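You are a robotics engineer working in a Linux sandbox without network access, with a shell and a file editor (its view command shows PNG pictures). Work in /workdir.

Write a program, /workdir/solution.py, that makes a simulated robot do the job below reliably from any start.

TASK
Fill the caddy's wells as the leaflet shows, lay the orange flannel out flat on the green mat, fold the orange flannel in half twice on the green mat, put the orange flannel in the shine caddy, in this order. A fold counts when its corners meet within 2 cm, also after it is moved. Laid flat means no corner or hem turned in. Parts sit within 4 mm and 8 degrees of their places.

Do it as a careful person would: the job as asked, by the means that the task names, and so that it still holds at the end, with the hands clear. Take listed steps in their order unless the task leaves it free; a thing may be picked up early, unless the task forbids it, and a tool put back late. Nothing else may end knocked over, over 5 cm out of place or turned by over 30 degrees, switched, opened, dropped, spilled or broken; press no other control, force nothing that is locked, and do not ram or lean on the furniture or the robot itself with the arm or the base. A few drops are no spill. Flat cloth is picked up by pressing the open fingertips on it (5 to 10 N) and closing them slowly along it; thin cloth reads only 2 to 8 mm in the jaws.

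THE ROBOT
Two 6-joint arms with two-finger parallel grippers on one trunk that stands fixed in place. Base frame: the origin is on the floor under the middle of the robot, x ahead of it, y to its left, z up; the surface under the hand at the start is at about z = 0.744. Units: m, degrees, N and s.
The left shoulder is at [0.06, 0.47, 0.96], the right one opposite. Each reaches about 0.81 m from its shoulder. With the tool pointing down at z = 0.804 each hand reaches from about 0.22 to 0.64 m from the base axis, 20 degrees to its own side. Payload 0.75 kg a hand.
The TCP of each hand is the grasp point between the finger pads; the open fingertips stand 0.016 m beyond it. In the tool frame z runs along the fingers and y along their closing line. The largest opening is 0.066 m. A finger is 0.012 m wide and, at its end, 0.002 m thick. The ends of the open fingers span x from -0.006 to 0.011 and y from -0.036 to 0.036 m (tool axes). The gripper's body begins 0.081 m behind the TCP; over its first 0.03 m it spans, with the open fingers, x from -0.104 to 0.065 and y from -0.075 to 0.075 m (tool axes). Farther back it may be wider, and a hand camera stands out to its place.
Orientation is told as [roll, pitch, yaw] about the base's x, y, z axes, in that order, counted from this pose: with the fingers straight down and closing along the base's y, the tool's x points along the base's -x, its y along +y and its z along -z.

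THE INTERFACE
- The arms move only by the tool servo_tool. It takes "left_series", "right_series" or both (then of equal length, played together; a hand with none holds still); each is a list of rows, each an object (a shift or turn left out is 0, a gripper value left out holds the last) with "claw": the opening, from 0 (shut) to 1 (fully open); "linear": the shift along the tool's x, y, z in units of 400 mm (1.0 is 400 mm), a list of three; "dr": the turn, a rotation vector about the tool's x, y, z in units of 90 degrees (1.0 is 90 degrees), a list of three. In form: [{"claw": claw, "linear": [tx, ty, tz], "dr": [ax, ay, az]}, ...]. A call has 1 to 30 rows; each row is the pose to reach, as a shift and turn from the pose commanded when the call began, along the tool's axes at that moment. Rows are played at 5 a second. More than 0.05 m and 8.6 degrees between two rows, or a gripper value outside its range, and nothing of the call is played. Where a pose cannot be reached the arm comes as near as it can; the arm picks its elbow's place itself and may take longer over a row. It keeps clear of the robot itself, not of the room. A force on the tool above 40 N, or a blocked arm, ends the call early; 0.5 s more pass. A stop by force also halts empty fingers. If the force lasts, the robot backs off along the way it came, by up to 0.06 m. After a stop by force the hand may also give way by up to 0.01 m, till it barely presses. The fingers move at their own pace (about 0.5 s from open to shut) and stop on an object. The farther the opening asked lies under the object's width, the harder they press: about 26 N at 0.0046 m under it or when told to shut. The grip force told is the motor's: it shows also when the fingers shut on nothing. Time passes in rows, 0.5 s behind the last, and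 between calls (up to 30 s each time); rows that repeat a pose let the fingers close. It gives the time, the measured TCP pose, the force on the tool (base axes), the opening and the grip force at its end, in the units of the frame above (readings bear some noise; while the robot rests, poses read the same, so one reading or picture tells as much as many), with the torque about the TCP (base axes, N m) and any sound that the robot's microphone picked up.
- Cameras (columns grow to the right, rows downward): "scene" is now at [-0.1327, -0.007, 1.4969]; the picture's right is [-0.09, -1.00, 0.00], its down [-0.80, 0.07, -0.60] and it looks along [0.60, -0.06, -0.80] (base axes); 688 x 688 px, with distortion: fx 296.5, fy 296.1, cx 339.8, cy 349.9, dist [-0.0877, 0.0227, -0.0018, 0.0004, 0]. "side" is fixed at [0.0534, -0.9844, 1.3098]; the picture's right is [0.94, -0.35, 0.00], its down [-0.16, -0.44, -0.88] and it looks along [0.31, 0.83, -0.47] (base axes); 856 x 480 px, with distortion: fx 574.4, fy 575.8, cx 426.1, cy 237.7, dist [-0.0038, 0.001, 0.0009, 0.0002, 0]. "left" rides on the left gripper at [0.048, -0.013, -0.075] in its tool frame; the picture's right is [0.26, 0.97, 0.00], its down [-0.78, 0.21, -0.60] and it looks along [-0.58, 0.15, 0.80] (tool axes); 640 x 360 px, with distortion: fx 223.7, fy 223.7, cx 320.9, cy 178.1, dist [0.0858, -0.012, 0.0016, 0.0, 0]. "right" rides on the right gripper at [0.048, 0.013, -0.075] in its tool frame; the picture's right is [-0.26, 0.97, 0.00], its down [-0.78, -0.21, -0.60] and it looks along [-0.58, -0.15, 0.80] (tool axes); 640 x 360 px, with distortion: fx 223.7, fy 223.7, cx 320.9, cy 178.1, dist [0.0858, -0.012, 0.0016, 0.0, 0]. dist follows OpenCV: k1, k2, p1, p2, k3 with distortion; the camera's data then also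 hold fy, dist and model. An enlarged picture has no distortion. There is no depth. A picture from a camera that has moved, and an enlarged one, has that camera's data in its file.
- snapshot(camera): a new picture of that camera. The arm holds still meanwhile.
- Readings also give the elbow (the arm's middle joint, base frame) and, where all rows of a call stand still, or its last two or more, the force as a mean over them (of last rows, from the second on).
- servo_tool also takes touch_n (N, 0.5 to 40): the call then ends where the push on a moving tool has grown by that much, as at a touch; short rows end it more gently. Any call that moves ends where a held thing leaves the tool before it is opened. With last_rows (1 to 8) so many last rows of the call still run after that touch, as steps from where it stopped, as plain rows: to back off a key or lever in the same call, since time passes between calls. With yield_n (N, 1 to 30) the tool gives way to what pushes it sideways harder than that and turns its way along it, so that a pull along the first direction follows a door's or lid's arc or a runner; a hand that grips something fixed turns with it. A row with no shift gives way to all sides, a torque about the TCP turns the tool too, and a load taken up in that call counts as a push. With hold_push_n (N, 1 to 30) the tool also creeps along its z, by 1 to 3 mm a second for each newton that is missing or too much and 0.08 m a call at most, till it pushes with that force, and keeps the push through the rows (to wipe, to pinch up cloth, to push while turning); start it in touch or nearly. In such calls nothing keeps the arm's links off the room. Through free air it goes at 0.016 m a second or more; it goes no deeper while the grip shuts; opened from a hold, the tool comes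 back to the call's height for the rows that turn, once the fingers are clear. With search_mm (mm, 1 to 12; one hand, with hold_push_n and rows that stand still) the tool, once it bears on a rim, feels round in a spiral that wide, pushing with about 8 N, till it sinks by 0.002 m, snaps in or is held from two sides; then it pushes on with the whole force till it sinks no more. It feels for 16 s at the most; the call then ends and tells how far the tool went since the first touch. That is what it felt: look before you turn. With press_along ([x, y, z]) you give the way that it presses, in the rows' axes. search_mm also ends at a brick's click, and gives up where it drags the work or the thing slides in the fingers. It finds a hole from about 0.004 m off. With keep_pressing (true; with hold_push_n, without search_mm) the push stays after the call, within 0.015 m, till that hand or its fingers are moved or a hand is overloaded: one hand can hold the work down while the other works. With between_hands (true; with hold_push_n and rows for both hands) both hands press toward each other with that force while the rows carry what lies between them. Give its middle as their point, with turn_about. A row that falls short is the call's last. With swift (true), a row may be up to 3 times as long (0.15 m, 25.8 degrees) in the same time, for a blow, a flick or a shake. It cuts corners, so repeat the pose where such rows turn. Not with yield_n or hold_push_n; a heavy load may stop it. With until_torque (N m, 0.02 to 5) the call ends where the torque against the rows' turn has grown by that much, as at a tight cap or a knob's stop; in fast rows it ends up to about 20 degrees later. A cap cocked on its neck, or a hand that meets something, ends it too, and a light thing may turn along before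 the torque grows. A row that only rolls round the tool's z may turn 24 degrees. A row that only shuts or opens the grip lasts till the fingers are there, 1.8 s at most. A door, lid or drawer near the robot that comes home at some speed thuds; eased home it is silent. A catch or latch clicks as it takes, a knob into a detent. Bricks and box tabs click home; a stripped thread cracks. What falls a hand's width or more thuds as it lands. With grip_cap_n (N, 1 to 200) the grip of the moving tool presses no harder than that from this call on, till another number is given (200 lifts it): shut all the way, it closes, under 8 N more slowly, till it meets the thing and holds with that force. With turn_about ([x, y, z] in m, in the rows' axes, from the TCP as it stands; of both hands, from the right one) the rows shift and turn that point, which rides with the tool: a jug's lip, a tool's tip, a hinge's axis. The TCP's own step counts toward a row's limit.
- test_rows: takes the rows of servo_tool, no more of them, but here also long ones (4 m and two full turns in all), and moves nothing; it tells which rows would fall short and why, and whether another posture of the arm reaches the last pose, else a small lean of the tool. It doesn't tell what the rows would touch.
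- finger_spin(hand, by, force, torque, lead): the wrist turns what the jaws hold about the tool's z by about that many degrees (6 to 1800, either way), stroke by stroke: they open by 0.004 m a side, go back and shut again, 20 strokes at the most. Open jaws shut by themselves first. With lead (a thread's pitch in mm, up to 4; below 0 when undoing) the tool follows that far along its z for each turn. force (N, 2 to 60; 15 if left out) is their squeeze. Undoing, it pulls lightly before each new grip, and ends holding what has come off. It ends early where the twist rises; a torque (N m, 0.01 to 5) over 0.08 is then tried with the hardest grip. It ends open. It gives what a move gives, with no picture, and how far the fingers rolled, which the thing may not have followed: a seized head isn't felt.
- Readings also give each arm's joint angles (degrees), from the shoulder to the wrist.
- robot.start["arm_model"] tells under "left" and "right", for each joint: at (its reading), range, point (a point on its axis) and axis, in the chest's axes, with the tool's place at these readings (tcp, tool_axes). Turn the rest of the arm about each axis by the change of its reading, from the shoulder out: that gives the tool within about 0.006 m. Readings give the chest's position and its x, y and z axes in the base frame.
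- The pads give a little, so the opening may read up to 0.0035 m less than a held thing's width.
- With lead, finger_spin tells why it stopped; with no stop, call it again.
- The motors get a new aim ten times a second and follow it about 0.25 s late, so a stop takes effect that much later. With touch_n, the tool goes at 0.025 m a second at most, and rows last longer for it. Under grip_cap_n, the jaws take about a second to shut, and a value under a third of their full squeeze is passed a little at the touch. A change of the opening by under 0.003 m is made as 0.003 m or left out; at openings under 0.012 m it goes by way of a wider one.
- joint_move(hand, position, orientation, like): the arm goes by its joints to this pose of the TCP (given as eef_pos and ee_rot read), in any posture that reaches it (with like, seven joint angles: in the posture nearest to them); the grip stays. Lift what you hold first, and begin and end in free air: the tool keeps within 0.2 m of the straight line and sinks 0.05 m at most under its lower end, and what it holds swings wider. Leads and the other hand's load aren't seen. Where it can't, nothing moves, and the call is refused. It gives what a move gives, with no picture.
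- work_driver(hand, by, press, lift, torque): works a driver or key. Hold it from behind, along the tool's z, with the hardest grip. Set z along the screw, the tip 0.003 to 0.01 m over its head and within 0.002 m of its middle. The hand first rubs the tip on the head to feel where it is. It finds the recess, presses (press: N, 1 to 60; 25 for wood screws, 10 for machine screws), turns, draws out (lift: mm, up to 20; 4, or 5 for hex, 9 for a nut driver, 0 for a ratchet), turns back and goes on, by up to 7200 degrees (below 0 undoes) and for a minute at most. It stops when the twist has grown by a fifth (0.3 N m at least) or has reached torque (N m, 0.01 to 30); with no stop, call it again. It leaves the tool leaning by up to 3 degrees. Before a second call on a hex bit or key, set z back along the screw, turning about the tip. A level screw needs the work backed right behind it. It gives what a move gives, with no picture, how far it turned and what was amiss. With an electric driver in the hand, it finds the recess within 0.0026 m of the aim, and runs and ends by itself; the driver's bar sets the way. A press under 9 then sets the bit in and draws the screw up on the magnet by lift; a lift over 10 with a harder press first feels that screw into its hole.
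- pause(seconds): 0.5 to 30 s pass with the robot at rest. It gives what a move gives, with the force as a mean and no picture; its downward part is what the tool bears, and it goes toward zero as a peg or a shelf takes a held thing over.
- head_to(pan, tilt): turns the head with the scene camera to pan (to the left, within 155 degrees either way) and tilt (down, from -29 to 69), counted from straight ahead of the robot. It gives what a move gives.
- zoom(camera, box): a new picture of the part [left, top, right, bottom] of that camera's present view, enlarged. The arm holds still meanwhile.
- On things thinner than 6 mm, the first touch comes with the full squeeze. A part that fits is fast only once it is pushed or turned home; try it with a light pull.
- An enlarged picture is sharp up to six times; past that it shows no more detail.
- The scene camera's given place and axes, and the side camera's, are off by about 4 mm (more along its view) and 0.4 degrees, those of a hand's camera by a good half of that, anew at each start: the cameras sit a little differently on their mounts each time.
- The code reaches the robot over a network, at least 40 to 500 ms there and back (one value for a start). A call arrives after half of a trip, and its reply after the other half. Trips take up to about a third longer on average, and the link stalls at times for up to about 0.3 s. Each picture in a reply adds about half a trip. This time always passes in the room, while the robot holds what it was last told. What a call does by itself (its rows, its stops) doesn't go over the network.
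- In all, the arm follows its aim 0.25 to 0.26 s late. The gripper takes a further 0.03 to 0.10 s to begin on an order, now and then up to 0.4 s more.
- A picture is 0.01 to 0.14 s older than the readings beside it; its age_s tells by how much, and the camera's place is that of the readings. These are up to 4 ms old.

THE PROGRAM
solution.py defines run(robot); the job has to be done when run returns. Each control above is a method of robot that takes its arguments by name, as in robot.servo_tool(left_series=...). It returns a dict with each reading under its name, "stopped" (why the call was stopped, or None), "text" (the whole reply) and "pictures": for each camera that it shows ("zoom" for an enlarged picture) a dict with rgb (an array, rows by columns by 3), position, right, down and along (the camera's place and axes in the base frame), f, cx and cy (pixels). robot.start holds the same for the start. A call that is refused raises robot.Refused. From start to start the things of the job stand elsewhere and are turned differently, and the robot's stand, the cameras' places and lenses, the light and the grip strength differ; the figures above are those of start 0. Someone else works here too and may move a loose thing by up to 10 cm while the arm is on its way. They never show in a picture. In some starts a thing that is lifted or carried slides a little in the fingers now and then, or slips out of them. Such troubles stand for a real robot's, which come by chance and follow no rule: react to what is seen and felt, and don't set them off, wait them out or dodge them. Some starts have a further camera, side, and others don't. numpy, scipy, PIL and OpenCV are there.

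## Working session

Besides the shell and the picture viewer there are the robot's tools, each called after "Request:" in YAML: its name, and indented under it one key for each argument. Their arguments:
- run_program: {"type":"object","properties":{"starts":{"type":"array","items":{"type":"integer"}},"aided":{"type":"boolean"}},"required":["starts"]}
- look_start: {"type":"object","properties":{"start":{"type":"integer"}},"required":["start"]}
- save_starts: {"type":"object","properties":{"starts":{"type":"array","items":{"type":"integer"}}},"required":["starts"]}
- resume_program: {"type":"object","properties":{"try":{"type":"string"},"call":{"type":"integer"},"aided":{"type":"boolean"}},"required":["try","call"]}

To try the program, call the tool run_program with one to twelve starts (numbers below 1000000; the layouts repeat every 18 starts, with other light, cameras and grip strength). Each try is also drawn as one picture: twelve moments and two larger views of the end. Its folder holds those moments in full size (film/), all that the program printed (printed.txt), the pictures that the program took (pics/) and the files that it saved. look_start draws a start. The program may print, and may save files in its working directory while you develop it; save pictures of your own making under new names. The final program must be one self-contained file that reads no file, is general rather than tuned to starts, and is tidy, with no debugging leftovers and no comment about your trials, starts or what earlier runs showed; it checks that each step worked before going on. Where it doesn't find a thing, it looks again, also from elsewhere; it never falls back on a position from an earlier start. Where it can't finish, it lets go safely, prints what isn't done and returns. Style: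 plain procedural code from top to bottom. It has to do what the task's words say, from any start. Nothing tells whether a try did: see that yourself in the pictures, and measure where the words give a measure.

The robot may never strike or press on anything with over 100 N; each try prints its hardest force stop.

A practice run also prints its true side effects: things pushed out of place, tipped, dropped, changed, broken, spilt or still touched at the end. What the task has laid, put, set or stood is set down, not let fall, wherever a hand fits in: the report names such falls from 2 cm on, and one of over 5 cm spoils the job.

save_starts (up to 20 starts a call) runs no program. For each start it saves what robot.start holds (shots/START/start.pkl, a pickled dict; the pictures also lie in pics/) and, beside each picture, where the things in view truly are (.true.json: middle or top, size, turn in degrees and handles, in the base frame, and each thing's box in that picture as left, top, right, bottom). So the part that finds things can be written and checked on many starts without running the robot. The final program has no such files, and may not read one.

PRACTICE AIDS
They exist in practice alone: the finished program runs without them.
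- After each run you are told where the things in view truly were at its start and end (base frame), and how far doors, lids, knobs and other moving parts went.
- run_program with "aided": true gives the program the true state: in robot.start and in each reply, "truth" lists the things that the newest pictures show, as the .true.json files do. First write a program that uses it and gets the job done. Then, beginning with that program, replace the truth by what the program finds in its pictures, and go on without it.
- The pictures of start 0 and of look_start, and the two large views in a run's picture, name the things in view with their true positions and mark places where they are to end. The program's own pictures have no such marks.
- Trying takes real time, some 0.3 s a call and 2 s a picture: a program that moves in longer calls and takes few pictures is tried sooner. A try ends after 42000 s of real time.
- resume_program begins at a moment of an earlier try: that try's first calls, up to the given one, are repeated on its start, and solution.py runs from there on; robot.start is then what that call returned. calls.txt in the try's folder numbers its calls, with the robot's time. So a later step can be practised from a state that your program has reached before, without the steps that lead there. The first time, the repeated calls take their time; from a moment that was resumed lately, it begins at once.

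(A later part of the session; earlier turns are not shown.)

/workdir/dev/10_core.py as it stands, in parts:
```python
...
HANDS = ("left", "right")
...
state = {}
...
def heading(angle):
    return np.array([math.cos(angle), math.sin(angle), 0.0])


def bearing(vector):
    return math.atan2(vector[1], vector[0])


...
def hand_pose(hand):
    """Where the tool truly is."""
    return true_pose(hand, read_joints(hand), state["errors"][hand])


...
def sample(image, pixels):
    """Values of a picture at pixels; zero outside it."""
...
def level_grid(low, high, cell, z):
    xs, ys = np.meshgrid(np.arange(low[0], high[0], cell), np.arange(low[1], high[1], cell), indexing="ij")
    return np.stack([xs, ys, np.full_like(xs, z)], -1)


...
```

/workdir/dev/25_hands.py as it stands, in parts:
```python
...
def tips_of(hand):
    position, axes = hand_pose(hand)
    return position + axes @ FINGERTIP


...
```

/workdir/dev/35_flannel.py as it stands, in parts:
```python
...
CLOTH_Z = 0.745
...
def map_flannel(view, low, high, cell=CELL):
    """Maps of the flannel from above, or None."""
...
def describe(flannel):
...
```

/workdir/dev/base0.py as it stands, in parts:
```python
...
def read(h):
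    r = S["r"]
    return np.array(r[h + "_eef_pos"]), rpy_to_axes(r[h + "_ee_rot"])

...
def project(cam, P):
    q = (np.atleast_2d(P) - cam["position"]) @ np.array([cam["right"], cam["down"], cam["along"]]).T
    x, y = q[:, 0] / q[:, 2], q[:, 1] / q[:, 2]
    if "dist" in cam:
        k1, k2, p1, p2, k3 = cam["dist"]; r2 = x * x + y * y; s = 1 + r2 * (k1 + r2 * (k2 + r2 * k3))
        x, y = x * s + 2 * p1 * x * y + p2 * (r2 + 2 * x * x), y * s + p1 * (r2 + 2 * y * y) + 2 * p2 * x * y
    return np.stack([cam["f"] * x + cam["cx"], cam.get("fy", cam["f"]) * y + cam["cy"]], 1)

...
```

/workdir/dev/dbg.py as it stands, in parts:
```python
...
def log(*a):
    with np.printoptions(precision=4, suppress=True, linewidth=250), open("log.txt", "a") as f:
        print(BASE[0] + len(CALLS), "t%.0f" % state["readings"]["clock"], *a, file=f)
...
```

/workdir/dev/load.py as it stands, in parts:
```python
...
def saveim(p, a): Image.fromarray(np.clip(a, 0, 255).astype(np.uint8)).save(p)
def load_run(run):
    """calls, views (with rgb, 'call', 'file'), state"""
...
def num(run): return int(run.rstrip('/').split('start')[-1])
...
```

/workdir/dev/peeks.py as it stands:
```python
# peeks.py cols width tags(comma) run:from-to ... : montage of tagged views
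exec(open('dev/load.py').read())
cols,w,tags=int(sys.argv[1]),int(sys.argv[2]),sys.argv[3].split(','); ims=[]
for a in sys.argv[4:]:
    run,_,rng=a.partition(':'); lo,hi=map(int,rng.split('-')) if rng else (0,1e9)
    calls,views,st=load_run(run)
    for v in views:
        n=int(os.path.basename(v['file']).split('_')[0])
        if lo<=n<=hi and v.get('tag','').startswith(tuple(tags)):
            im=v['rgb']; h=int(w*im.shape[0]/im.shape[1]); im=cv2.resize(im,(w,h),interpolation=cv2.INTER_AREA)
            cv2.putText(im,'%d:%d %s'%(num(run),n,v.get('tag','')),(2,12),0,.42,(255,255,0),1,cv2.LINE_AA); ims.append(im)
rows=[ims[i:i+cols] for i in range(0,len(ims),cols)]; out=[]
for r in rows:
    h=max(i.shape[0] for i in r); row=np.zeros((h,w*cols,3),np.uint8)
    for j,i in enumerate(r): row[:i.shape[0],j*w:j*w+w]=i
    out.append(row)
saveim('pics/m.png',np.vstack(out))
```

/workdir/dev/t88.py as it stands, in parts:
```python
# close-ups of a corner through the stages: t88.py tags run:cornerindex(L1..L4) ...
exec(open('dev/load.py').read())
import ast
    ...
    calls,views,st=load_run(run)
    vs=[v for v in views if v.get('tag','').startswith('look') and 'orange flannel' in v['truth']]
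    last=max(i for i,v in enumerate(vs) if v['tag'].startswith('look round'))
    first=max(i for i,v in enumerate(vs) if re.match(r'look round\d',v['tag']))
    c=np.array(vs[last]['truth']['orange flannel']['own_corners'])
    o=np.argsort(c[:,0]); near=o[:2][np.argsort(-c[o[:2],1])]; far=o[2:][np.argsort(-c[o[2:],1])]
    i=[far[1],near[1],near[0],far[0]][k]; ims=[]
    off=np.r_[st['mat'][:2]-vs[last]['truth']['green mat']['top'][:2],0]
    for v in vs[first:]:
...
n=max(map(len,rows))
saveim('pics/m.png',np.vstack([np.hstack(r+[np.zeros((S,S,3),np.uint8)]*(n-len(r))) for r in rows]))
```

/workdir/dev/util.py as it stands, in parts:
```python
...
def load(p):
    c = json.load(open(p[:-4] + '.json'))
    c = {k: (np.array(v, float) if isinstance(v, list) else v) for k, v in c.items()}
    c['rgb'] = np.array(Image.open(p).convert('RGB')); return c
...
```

```bash
cd /workdir && cat > dev/t90.py <<'E'
# rectified views: t90.py tags(comma) which(0 first fold,1 second) scale runs...
exec(open('dev/load.py').read())
tags=sys.argv[1].split(','); which=int(sys.argv[2]); cell=float(sys.argv[3])/1000; cols=[]
for run in sys.argv[4:]:
    calls,views,st=load_run(run)
    vs=[v for v in views if v.get('tag','').startswith('look')]
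    cut=[i for i,v in enumerate(vs) if 'drawn' in v['tag']]
    if not cut: continue
    vs=vs[cut[0]:] if which else vs[:cut[0]]
    ims=[]; mid=None
    for t in tags:
        v=[v for v in vs if v['tag'][5:].startswith(t)][-1]
        c=np.array(v['truth']['orange flannel']['own_corners'])+np.r_[st['mat'][:2]-v['truth']['green mat']['top'][:2],0]
        if mid is None: mid=np.array([c[:,0].max(),c[:,1].max()-.07 if which else c[:,1].mean()])
        w=.1 if which else .16
        g=level_grid(mid-[.17,w],mid+[.04,w],cell,CLOTH_Z)[:int(.21/cell)-1,:int(2*w/cell)-1]
        im=np.ascontiguousarray(sample(v['rgb'],project(v,g))[::-1,::-1])
        for p in c:
            q=(g[-1,-1]-p)/cell; cv2.circle(im,(int(q[1]),int(q[0])),2,(0,255,255),-1)
        cv2.putText(im,'%d %s'%(num(run),t),(2,10),0,.4,(255,255,0),1,cv2.LINE_AA); ims.append(im)
    cols.append(np.vstack(ims))
n=min(len(cols),int(1800/cols[0].shape[1])); cols+=[cols[0]*0]*(-len(cols)%n)
saveim('pics/m.png',np.vstack([np.hstack(cols[i:i+n]) for i in range(0,len(cols),n)]))
E
python3 dev/t90.py laid,first,ironed 0 1.1 runs/109_start*
```

```text
(no output)
```

View /workdir/pics/m.png

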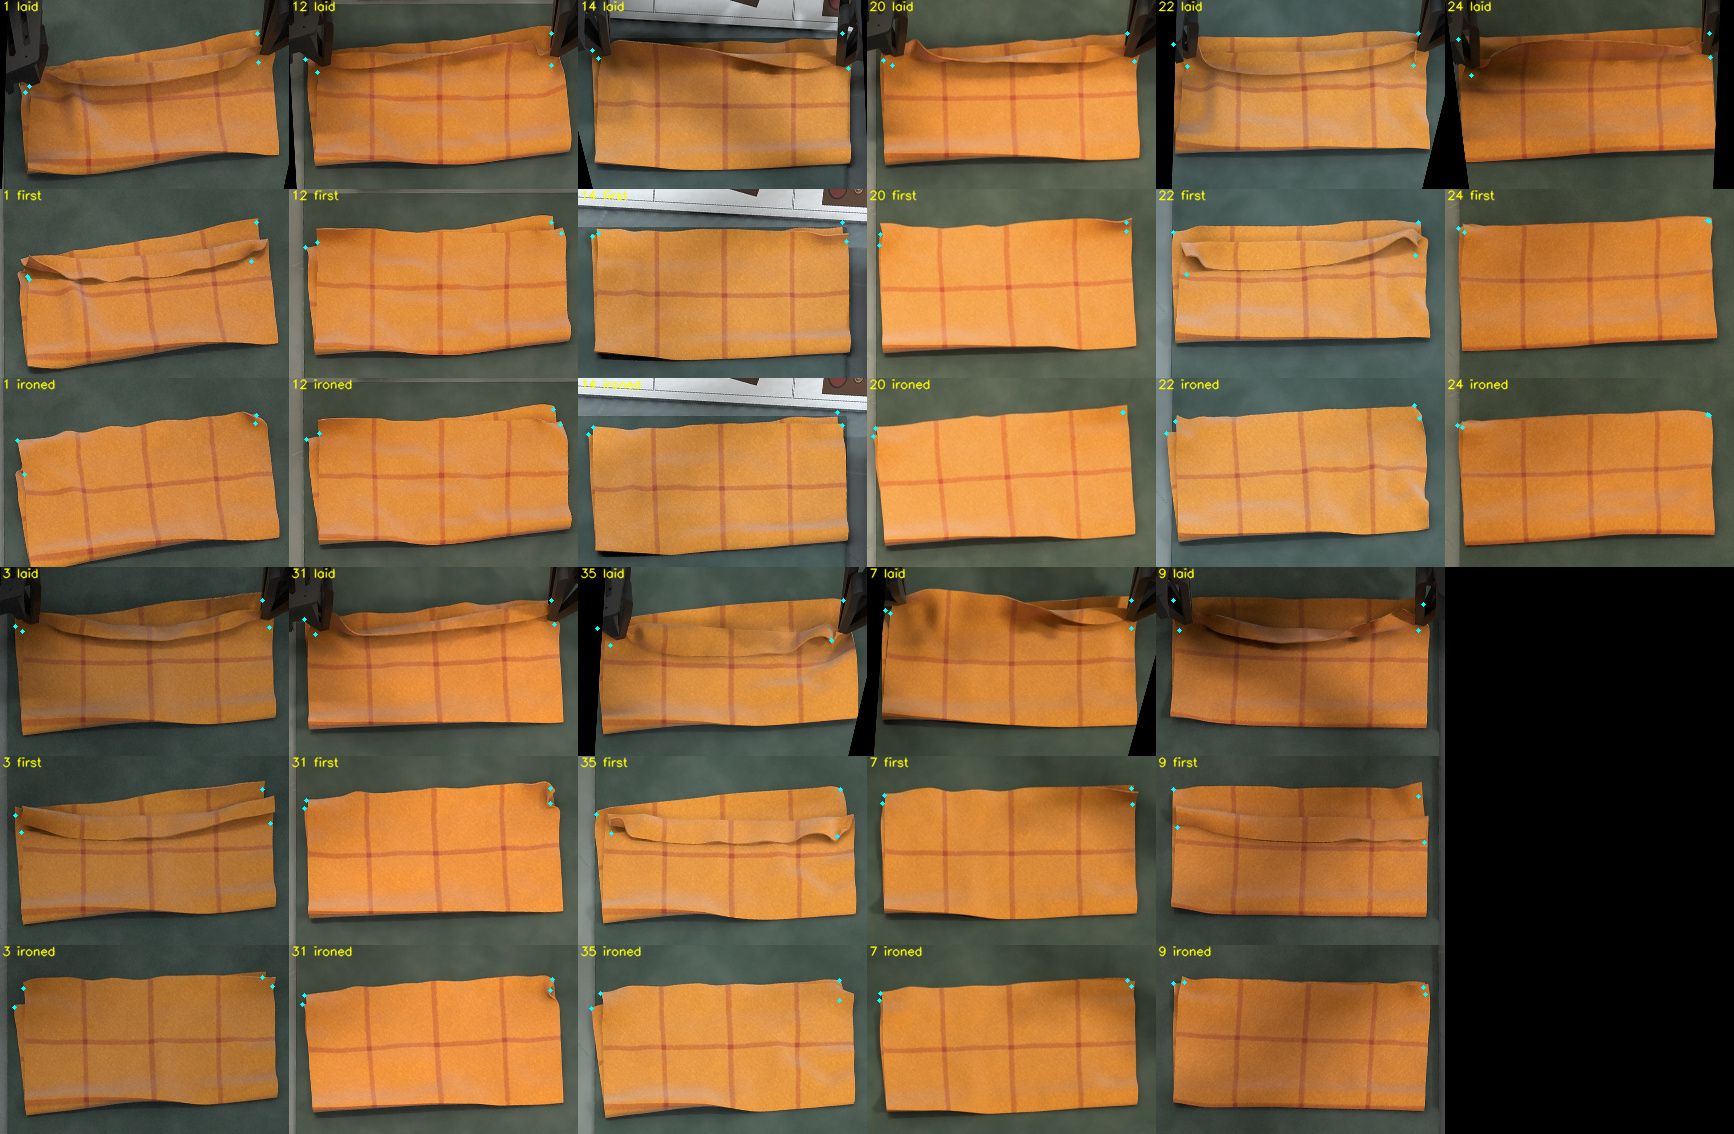

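```bash
cd /workdir && python3 dev/t90.py laid,second,crimped 1 0.95 runs/109_start*; head -c 600 dev/sim.py
```

```text
# kinematic dry run of the cloth code on recorded flannels
exec(open('dev/tips.py').read().split("if __name__")[0])
import time
STYLE = {"depth": 0.028, "depth2": 0.025, "rise": 0.002, "apex": 0.8}
def log(*a): pass
def peek(*a): pass
TRACE=[]
def play(aims, claws=None, **o):
    for h,p in aims.items():
        for pose in p:
            q=joints_of(h,*pose); TRACE.append((h,q,pose))
        state['aim'][h]=p[-1]
    return {'stopped':None}
def hand_pose(h): return state['goal'][h]
def opening(h): return 0.002
def reset_aim(h): pass
def take_stock(h): pass
for run in sys.argv[1:]:
    for f i
```

View /workdir/pics/m.png

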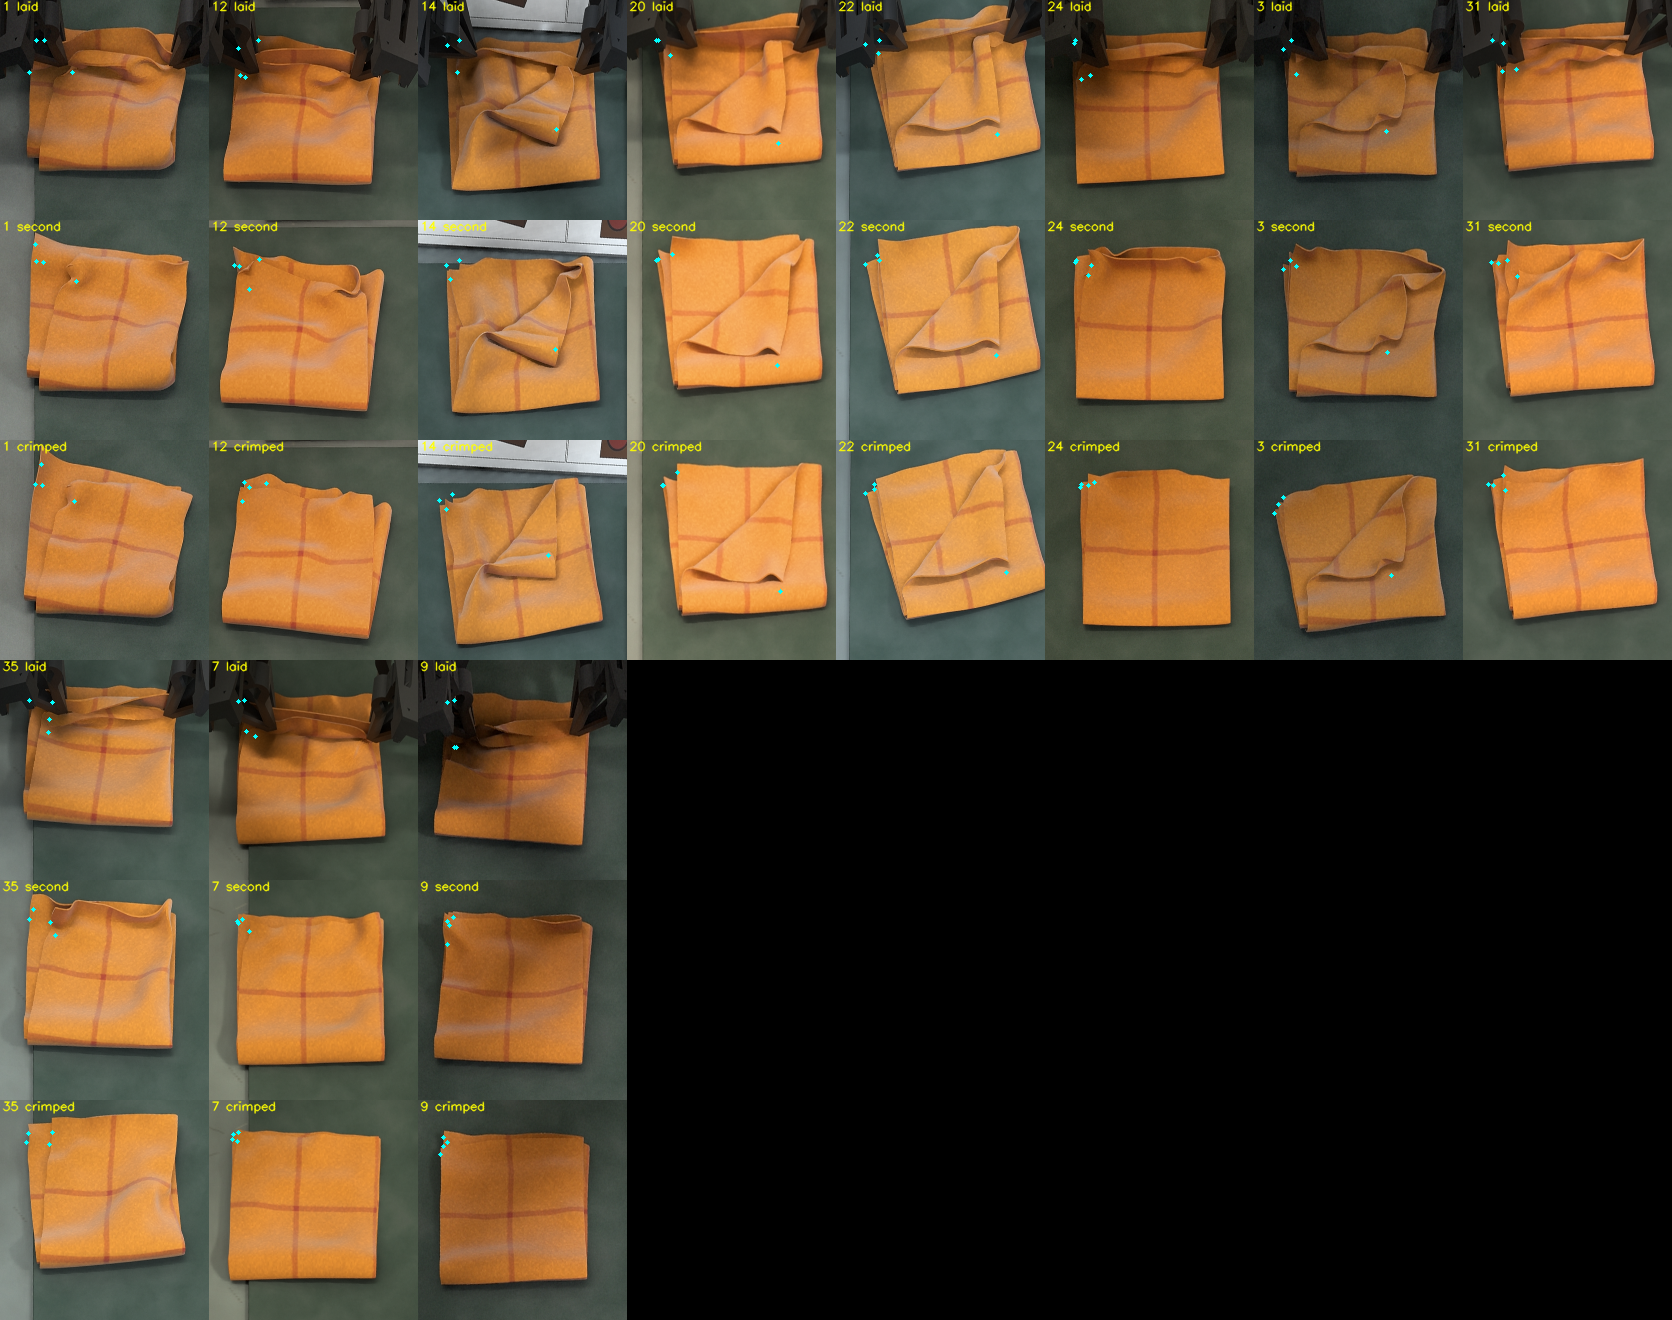

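```bash
cd /workdir && cat > dev/t91.py <<'E'
# what the laid picture of fold 1 tells about the final error
exec(open('dev/load.py').read())
rows=[]; keep=[]
for run in sys.argv[1:]:
    calls,views,st=load_run(run); state.update(st)
    vs=[v for v in views if v.get('tag','').startswith('look')]
    cut=[i for i,v in enumerate(vs) if 'drawn' in v['tag']]
    if not cut: continue
    vs=vs[:cut[0]]; get=lambda t:[v for v in vs if v['tag'][5:].startswith(t)][-1]
    C=lambda v:np.array(v['truth']['orange flannel']['own_corners'])+np.r_[st['mat'][:2]-v['truth']['green mat']['top'][:2],0]
    c=C(get('round')); o=np.argsort(c[:,0]); near=o[:2][np.argsort(-c[o[:2],1])]; far=o[2:][np.argsort(-c[o[2:],1])]
    v=get('laid'); A=C(v)[far]; ci=C(get('ironed')); e=(ci[near]-ci[far])[:,0]
    mid=A.mean(0); f=map_flannel(v,mid-[.17,.16,0],mid+[.04,.16,0]); xs=f['grid'][:,0,0]; ys=f['grid'][0,:,1]
    for k,sh in enumerate((.13,.87)):
        a=A[0]+sh*(A[1]-A[0]); cols=np.flatnonzero(np.abs(ys-a[1])<.014)
        m=f['mask'][:,cols]; edge=np.median(xs[m.argmax(0)]); fa=np.percentile(xs[::-1][m[::-1].argmax(0)],20)
        p=gaussian_filter1d(np.where(m,f['stripes'][:,cols],0).mean(1),1.2)
        w=(xs>edge+.035)&(xs<edge+.1); s=xs[w][p[w].argmax()]
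        w=(xs>edge)&(xs<edge+.03); s0=xs[w][p[w].argmax()]
        rows.append((1000*(e[0]+sh*(e[1]-e[0])),num(run),k,1000*(s-edge),1000*(s0-edge),100*p[w].max()/p[xs==s][0],1000*(a[0]-s),1000*(fa-s),1000*(a[0]-edge)))
print('  e run side | d, mid, midstrength | trueA-stripe, seenA-stripe | trueA-edge')
for r in sorted(rows): print('%4.0f %3d %d | %3.0f %3.0f %3.0f | %3.0f %3.0f | %3.0f'%r)
E
python3 dev/t91.py runs/109_start*
```

```text
  e run side | d, mid, midstrength | trueA-stripe, seenA-stripe | trueA-edge
 -17  35 1 |  63  29 -14 |  66  71 | 129
 -13  12 1 |  68   2  53 |  65  72 | 132
 -11  22 1 |  69  10 -15 |  55  60 | 124
 -11  14 1 |  66   2 -16 |  76  72 | 142
  -9  31 1 |  70  13 -14 |  62  64 | 132
  -7   9 1 |  75   2  76 |  60  66 | 135
  -6   3 1 |  69  20 -16 |  62  70 | 131
  -5   7 1 |  73  22 -15 |  64  70 | 137
  -2   1 1 |  65   2  12 |  58  64 | 123
  -2  24 0 |  77   3  75 |  57  45 | 134
  -1  24 1 |  72   2 112 |  55  62 | 127
   1   9 0 |  75   3  50 |  58  63 | 132
   1  20 1 |  71   1 -22 |  64  66 | 135
   4  12 0 |  75   9  64 |  42  50 | 117
   4  14 0 |  68   1 -28 |  60  69 | 128
   5   7 0 |  66   2  49 |  54  71 | 120
   7  31 0 |  66   4  67 |  54  55 | 120
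   8  20 0 |  70   7  94 |  45  58 | 114
   9  22 0 |  68   4 126 |  51  58 | 119
  11  35 0 |  74   9  84 |  42  46 | 116
  17   3 0 |  78  12  84 |  41  53 | 119
  31   1 0 |  82  13 104 |  22  36 | 104
```

```bash
cd /workdir && cat > dev/t92.py <<'E'
exec(open('dev/load.py').read())
import ast
rows=[]
for run in sys.argv[1:]:
    calls,views,st=pickle.load(open(run+'/log.pkl','rb')); state.update(st); d={}
    def tips(n):
        state['readings']=[c[2] for c in calls[:n] if 'left_eef_pos' in c[2]][-1]; return np.array([tips_of(h) for h in HANDS])*1000
    for l in open(run+'/log.txt'):
        m=re.search(r'FOLD LINE \[(.*?)\] lengths \[(.*?)\]',l)
        if m: d['line'],d['len']=np.array(m.group(1).split(),float),np.array(m.group(2).split(),float)
        m=re.match(r'(\d+) t\d+ CLOTH (look )?([a-z_]+)(.*?)(\[\[.*?\]\])',l)
        if not m: continue
        c=np.array(ast.literal_eval(m.group(5)))*1000-[0,0,744]; tag=m.group(3)
        if tag=='round':
            o=np.argsort(c[:,0]); near=o[:2][np.argsort(-c[o[:2],1])]; far=o[2:][np.argsort(-c[o[2:],1])]
        if tag=='free' or 'near' not in dir(): continue
        d[tag]=(c[far],c[near],tips(int(m.group(1))))
        if tag=='ironed': break
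    if 'ironed' not in d: continue
    A0,B0,_=d['round']; At,_,Tt=d['taut']; Al,_,Tl=d['laid']; Ai,Bi,_=d['ironed']
    tilt=lambda P:bearing(P[0]-P[1])-math.pi/2
    th=(d['line'][2]+tilt(Tt))/2
    lat=(Tl-Tt).mean(0)@heading(th+math.pi/2)
    e=Bi-Ai
    rows.append((lat,np.degrees(th-tilt(Tt)),e[0,0]-e[1,0],e[:,1].mean(),(Al-At)[1,0]-(Al-At)[0,0],(Al-At)[:,1].mean(),(Tl-Al)[:,1].mean(),np.degrees(tilt(Tl)-d['line'][2]),*(Tl[:,2]-744),run))
print('lateral theta | rot dy | Arot Ady hand-A dy, hand yaw miss, z')
for r in sorted(rows): print('%5.1f %4.1f | %3.0f %3.0f | %3.0f %3.0f %3.0f %4.1f %2.0f %2.0f %s'%r)
X=np.array([r[:2]+(1,) for r in rows])
for k in (2,3,4):
    y=np.array([r[k] for r in rows]); w=np.linalg.lstsq(X,y,rcond=None)[0]; print(k,w,np.std(y),np.std(y-X@w))
E
python3 dev/t92.py runs/108_start* runs/109_start*
```

```text
lateral theta | rot dy | Arot Ady hand-A dy, hand yaw miss, z
-20.3  0.7 |  31 -10 |  15   2  -5 -0.6 15 17 runs/109_start3
-18.7  3.9 |  45   4 |  33   0  -2  0.1 14 14 runs/109_start1
-16.3  1.0 |  23 -10 |  28   0  -5  0.1 14 14 runs/109_start12
-15.4  0.7 |   9  -2 |  18   0  -2 -0.1 17 12 runs/109_start20
-14.7  1.0 |  38  -5 |  23  -2 -10 -0.4 13 13 runs/109_start35
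-14.3 -2.2 |  14  -2 |  20  -2   0  0.2 16 16 runs/109_start7
-12.5 -0.0 |  24  -2 |   7   2   1 -0.4 16 15 runs/108_start3
-12.0 -1.1 |  21  -6 |  16  -2  -3 -0.4 15 14 runs/109_start14
 -8.9  2.1 |  27   0 | -16  10  -0 -0.1 15 14 runs/108_start5
 -8.6  1.5 |  22   0 |  18  -0 -13  0.3 12 12 runs/109_start31
 -8.3  1.2 |  28  -8 |  16  -0  -7 -0.2 15 14 runs/109_start22
 -6.0  1.1 |  -1   2 |  10   0   7 -0.2 16 13 runs/108_start20
 -4.8  1.0 |  10  -1 | -12  -0   7  0.1 13 15 runs/108_start7
 -4.0 -0.0 |   5   2 |   0  -2  11  0.0 17 15 runs/108_start1
  0.8  0.1 |  10  -8 |   1  -5  -5 -0.4 14 13 runs/109_start9
  0.9 -0.8 |  18  14 |   4  -2  10  0.6 10 16 runs/108_start12
  2.4  2.2 |  -1  -4 |  -5   0  -7 -0.2 14 13 runs/109_start24
  5.5 -0.6 | -18  -3 |  -7   0   2 -0.1 15 13 runs/108_start9
 10.6 -3.1 | -12   2 | -22  -2   7 -0.1 16 16 runs/108_start26
 17.6  1.1 | -30   7 | -26   1  -0  0.0 11 12 runs/108_start24
2 [-1.5145  1.7287  2.7101] 18.317409751381334 9.166007033821144
3 [0.2846 0.3984 0.2958] 5.7429848511031265 5.072764937133918
4 [-1.3798  0.0401 -2.737 ] 16.209487962301584 8.823155227156322
```

```bash
cd /workdir; cat > dev/t93.py <<'E'
# shear through the flat looks: stripes (true corners)
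exec(open('dev/load.py').read())
for run in sys.argv[1:]:
    calls,views,st=load_run(run); state.update(st); out=[]
    for v in views:
        if v.get('tag','').startswith('look round'):
            c=np.array(v['truth']['orange flannel']['own_corners'])
            if v['truth']['orange flannel']['lies_open']<.85: continue
            f=describe(map_flannel(v,c.min(0)-.04,c.max(0)+.04)); s=f['square']
            sh=lambda s:math.degrees((np.linalg.norm((s[0]-s[2])[:2])-np.linalg.norm((s[1]-s[3])[:2]))/.382)
            c=c[[np.linalg.norm(c-p,axis=1).argmin() for p in s]]
            out.append('%s %.1f/%.1f(%.1f)'%(v['tag'][10:12],sh(s),sh(f['box']),sh(c)))
    print(num(run),' '.join(out))
E
python3 dev/t93.py runs/109_start*
```

```text
1 2 -1.0/-1.0(-1.8)  s -1.0/0.1(-0.7)  s -1.0/-1.1(-0.6)  s -2.5/-0.9(-4.2)  s -2.0/-1.3(-4.7)
12 4 -6.5/2.2(-0.9)  s -1.0/0.8(-2.2)  s -3.0/0.8(-3.0)  s -2.0/0.4(-1.5)  s -2.0/0.2(-0.5)
14 4 1.0/-0.6(-1.4)  s 1.0/-0.1(-0.8)  s 1.0/-0.1(-0.4)  s 0.5/-0.1(-0.3) 5 -0.5/-0.4(-1.3)  s -0.5/-0.4(-1.4)  s -1.0/-1.0(-0.8)  s -1.0/-0.1(-1.0)
20 2 -1.5/-1.5(-5.1)  s -2.0/-1.6(-5.2)  s -1.5/-1.7(-3.2)
22 3 0.5/1.0(-0.1)  s 0.5/0.7(-0.7)  s 0.5/0.2(-0.3)  s 0.0/0.1(-0.2)
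24 2 2.5/0.8(1.8)  s 2.5/2.0(1.5)
3 1 2.5/0.8(1.7) 2 -2.5/-2.3(-3.6)  s -2.0/-2.2(-3.4)  s -3.0/-3.2(-4.2)
31 2 0.5/-0.5(-10.4)  s 1.0/-1.2(-0.7)  s 0.0/-1.0(-1.1)  s -1.0/-1.7(-1.1)  s -0.5/-1.6(-1.1)
35 2 -2.5/-1.5(-1.3)  s -3.0/-1.4(-1.9)  s -2.5/-1.4(-1.7)
5 6 -0.5/-4.7(-1.1)  s -0.5/-5.0(-1.0)  s -1.0/-4.9(-0.5)  s -0.5/-3.8(-0.8)
7 2 -1.0/-5.4(-16.6)  s -1.5/-5.9(-17.2)  s -1.5/-5.0(-16.4)  s -1.0/-2.8(-10.4)  s -1.5/-2.9(-2.4)  s -1.5/-2.7(-2.3)
9 2 -3.0/-1.3(-12.6)  s -1.5/-0.6(-11.7)  s -1.5/-0.7(-11.2)  s -1.5/-1.3(-10.4)  s -2.0/-1.4(-10.7) 3 1.0/0.7(7.1)  s 1.5/1.1(2.9)
```

```bash
cd /workdir && python3 dev/peeks.py 6 280 "look taut" runs/109_start{1,9,12,14,24,31}
```

```text
(no output)
```

View /workdir/pics/m.png

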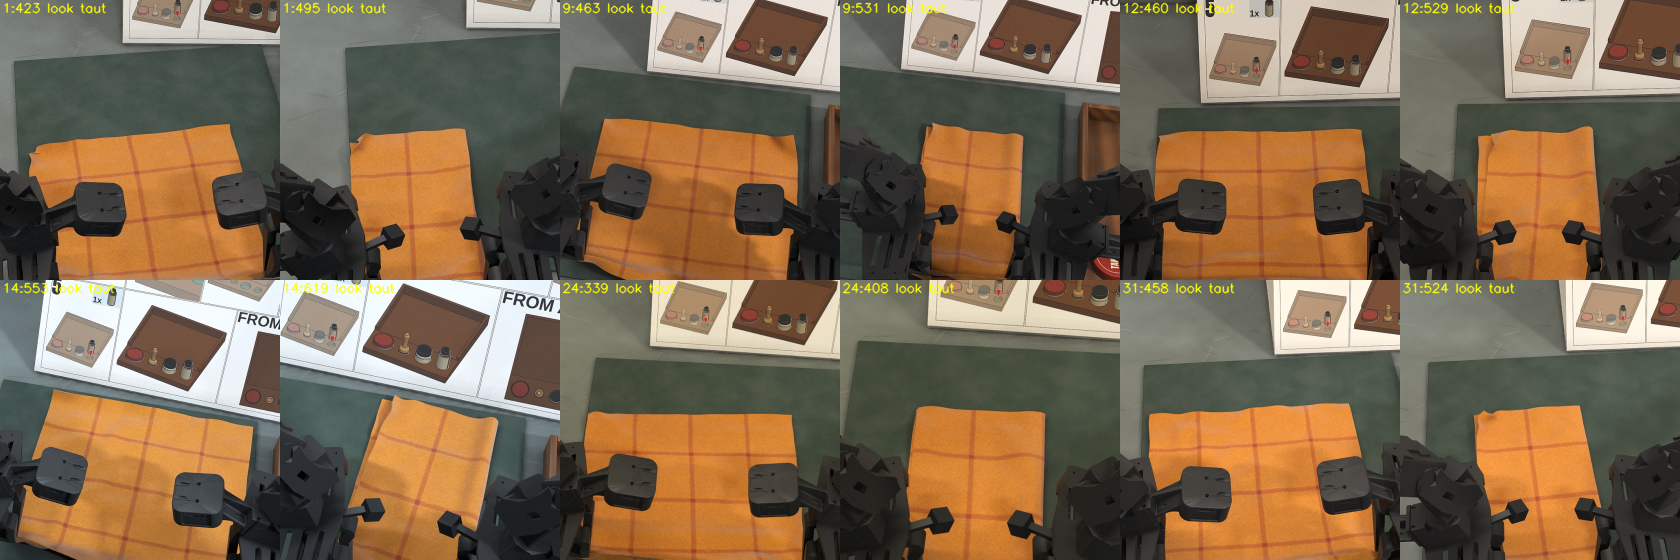

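```bash
cd /workdir && cat > dev/t94.py <<'E'
# fold-2 left pinch: hit or miss
exec(open('dev/load.py').read())
import ast
I=lambda a:'('+' '.join('%3.0f'%v for v in np.ravel(a))+')'
rows=[]
for run in sys.argv[1:]:
    calls,views,st=pickle.load(open(run+'/log.pkl','rb')); state.update(st); d={}; on=False
    off=np.r_[st['mat'][:2]-views[-1][1]['truth']['green mat']['top'][:2],0]*1000
    for l in open(run+'/log.txt'):
        m=re.match(r'(\d+) t\d+ +(push|shut|up) left \[(.*?)\] miss \[(.*?)\] lean (\d+) Fz (\S+) w (\S+) (\S+)',l)
        if m and on and m.group(2) not in d:
            state['readings']=calls[int(m.group(1))-1][2]; p,R=hand_pose('left')
            d[m.group(2)]=(np.array(m.group(3).split(),float)*1000-[0,0,744],int(m.group(5)),float(m.group(6)),1000*float(m.group(7)),float(m.group(8)),math.degrees(R[2,1]*np.sign(R[0,1])))
        m=re.match(r'(\d+) t\d+ CLOTH (look )?([a-z_]+)(.*?)(\[\[.*?\]\])',l)
        if not m: continue
        c=np.array(ast.literal_eval(m.group(5)))*1000-[0,0,744]+off; tag=m.group(3)
        if tag=='round':
            o=np.argsort(c[:,0]); near=o[:2][np.argsort(-c[o[:2],1])]; far=o[2:][np.argsort(-c[o[2:],1])]
        if tag=='drawn': on=True; A,B=c[far[0]],c[near[0]]
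        if tag=='taut' and on: d['taut']=c[far[0]]
        if tag=='laid' and on:
            hit=c[far[1],0]-c[far[0],0]<60
            rows.append((hit,'%-7s B-A %s zA %2.0f push-A %s lean %2d Fz %4.1f roll %3.1f | shut-A %s Fz %4.1f roll %4.1f w %3.1f %2.0f | up %3.1f %2.0f | A taut %s'%(run[5:].replace('_start','/'),I(B-np.r_[A[:2],0]),A[2],I(d['push'][0]-np.r_[A[:2],0]),*d['push'][1:3],d['push'][5],I(d['shut'][0]-np.r_[A[:2],0]),d['shut'][2],d['shut'][5],*d['shut'][3:5],*d['up'][3:5],I(d['taut'][::2])))); break
for h,r in sorted(rows): print('HIT ' if h else 'MISS',r)
E
python3 dev/t94.py runs/107_start* runs/108_start* runs/109_start*
```

```text
MISS 107/11  B-A (  8  18   4) zA  6 push-A ( 23  -1   4) lean 18 Fz  8.5 roll 3.6 | shut-A ( 38  -6   4) Fz 13.4 roll  3.5 w 6.5 12 | up 2.2 30 | A taut (230  10)
MISS 107/14  B-A ( 10  12  16) zA  1 push-A ( 17  -2   6) lean 18 Fz  7.0 roll 3.8 | shut-A ( 28  -3   5) Fz 12.7 roll  3.5 w 7.6 32 | up 6.8 29 | A taut (230   1)
MISS 107/3   B-A (  4   7  14) zA  1 push-A ( 14  -5   5) lean 18 Fz  8.1 roll 3.9 | shut-A ( 26  -7   5) Fz 12.3 roll  3.1 w 5.4  6 | up 2.2 28 | A taut (243   1)
MISS 107/5   B-A (  5  -9   4) zA  8 push-A (  9 -21   4) lean 18 Fz  6.7 roll 3.6 | shut-A ( 23 -23   5) Fz 12.4 roll  3.2 w 3.7  7 | up 3.2  5 | A taut (242   6)
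MISS 108/7   B-A ( 10  29   0) zA  1 push-A ( 19  -1   4) lean 18 Fz  9.3 roll 3.8 | shut-A ( 34  -5   4) Fz  8.6 roll  3.4 w 4.1  6 | up 2.3 25 | A taut (249  -1)
MISS 109/14  B-A (  6   6   8) zA  5 push-A (  8 -20   6) lean  4 Fz  3.1 roll 3.8 | shut-A ( 26 -22  11) Fz  5.1 roll  3.9 w 1.6 33 | up 1.6 32 | A taut (239   7)
MISS 109/20  B-A (  3   8   4) zA  3 push-A ( 12 -19   4) lean 18 Fz  6.0 roll 3.7 | shut-A ( 26 -18   5) Fz 10.0 roll  3.7 w 7.5 31 | up 7.3 30 | A taut (271  16)
MISS 109/22  B-A ( 12  11   8) zA  1 push-A ( 11 -11   4) lean 18 Fz 10.4 roll 3.8 | shut-A ( 27 -16   5) Fz 12.2 roll  3.9 w 9.0 20 | up 8.6 20 | A taut (249  -9)
MISS 109/3   B-A ( 11  18  10) zA  3 push-A ( 23 -12   6) lean 18 Fz 10.0 roll 3.6 | shut-A ( 35 -17   5) Fz 14.5 roll  3.3 w 2.9  7 | up 2.6  6 | A taut (251  13)
HIT  107/1   B-A ( -2 -16  19) zA  0 push-A (  9 -20   6) lean 18 Fz  8.9 roll 4.0 | shut-A ( 25 -25   6) Fz  9.7 roll  3.7 w 4.3  4 | up 2.3 23 | A taut (272  32)
HIT  107/12  B-A (  6 -24  18) zA  1 push-A ( 14 -19   6) lean 18 Fz 10.4 roll 3.7 | shut-A ( 28 -24   6) Fz 11.6 roll  3.3 w 7.8 31 | up 7.3 30 | A taut (271  17)
HIT  107/16  B-A (  5  -7   7) zA  7 push-A ( 12 -20   6) lean 18 Fz  7.9 roll 3.8 | shut-A ( 25 -23   6) Fz 11.7 roll  3.4 w 2.6 33 | up 2.6 33 | A taut (272  17)
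HIT  107/24  B-A ( 27 -29   2) zA 11 push-A ( 11 -17   4) lean 18 Fz  8.7 roll 3.7 | shut-A ( 22 -21   4) Fz 11.6 roll  3.6 w 4.3  5 | up 2.4 33 | A taut (273  26)
HIT  107/26  B-A ( -5   0  12) zA 10 push-A ( 11 -19   6) lean 18 Fz  9.2 roll 3.6 | shut-A ( 25 -22   6) Fz 14.5 roll  3.4 w 7.2  8 | up 3.6 21 | A taut (272  29)
HIT  107/7   B-A (  6  -7  10) zA  9 push-A (  6 -18   4) lean 18 Fz  9.4 roll 3.9 | shut-A ( 23 -26   5) Fz 10.9 roll  4.1 w 4.1 10 | up 4.1  9 | A taut (273  20)
HIT  108/1   B-A ( -1   1   7) zA  5 push-A ( 13 -24   5) lean 18 Fz 10.1 roll 3.9 | shut-A ( 28 -30   5) Fz 12.8 roll  4.0 w 6.3 10 | up 2.6 23 | A taut (272  34)
HIT  108/12  B-A ( -4  -2  11) zA  6 push-A ( 12 -27   6) lean 18 Fz  6.2 roll 3.7 | shut-A ( 24 -28   6) Fz 10.0 roll  3.3 w 2.4 32 | up 2.4 33 | A taut (264  25)
HIT  108/20  B-A ( -2   0   4) zA  2 push-A (  8 -25   4) lean 18 Fz  7.3 roll 3.6 | shut-A ( 21 -29   4) Fz 13.5 roll  3.3 w 3.9  8 | up 2.7  4 | A taut (270  31)
HIT  108/24  B-A ( -6 -22  18) zA  8 push-A (  7 -22   4) lean 18 Fz  8.9 roll 3.8 | shut-A ( 21 -29   4) Fz 10.7 roll  3.5 w 3.1  6 | up 1.7 33 | A taut (273  31)
HIT  108/26  B-A ( -4  -5   3) zA  1 push-A ( 10 -25   5) lean 18 Fz  7.4 roll 3.5 | shut-A ( 22 -27   6) Fz 11.0 roll  3.2 w 4.8  5 | up 2.6 21 | A taut (273  22)
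HIT  108/3   B-A (  6  23  11) zA 11 push-A ( 18  -5   5) lean 18 Fz  7.8 roll 3.7 | shut-A ( 31 -11   5) Fz 14.4 roll  3.3 w 2.7 28 | up 2.7 28 | A taut (272  19)
HIT  108/5   B-A (  3  28   1) zA  3 push-A ( 13  -2   4) lean 18 Fz  9.5 roll 3.7 | shut-A ( 28  -5   5) Fz 10.6 roll  3.5 w 2.6 29 | up 2.6 30 | A taut (273  30)
HIT  108/9   B-A (  7 -21  16) zA  1 push-A ( 11 -23   5) lean 18 Fz 11.3 roll 3.7 | shut-A ( 25 -28   5) Fz 11.8 roll  3.4 w 3.9 24 | up 3.7 23 | A taut (272  22)
HIT  109/1   B-A ( -4  37   1) zA  1 push-A (  6   7   5) lean 18 Fz  9.3 roll 3.9 | shut-A ( 23   2   5) Fz 12.7 roll  3.8 w 2.3 23 | up 2.0 23 | A taut (271  20)
HIT  109/12  B-A ( 14   4  16) zA  1 push-A ( 14 -16   6) lean 18 Fz 10.4 roll 3.5 | shut-A ( 31 -22   6) Fz 14.6 roll  3.5 w 2.6 33 | up 2.6 33 | A taut (273  18)
HIT  109/24  B-A (  5  -3   8) zA  1 push-A ( 14 -22   4) lean 18 Fz  5.6 roll 3.6 | shut-A ( 26 -25   4) Fz  9.5 roll  3.3 w 4.3 34 | up 4.1 33 | A taut (271  22)
HIT  109/31  B-A (  5   9   1) zA  1 push-A (  9 -14   5) lean 18 Fz 10.7 roll 3.6 | shut-A ( 25 -20   6) Fz 11.9 roll  3.6 w 2.4 20 | up 2.4 20 | A taut (273  35)
HIT  109/35  B-A ( 12  14   1) zA  1 push-A ( 24 -13   6) lean 18 Fz 11.6 roll 3.7 | shut-A ( 39 -21   5) Fz 12.2 roll  3.7 w 2.8 13 | up 2.8 13 | A taut (270   7)
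HIT  109/7   B-A ( -1   3   3) zA  1 push-A ( 11 -25   4) lean 18 Fz  4.6 roll 3.9 | shut-A ( 22 -27   5) Fz 12.2 roll  3.5 w 6.9  5 | up 2.5 24 | A taut (270  34)
HIT  109/9   B-A ( 11   1  10) zA  1 push-A ( 13 -28   5) lean 18 Fz  7.8 roll 3.8 | shut-A ( 24 -31   5) Fz 10.7 roll  3.5 w 6.0  5 | up 2.3 23 | A taut (271  36)
```

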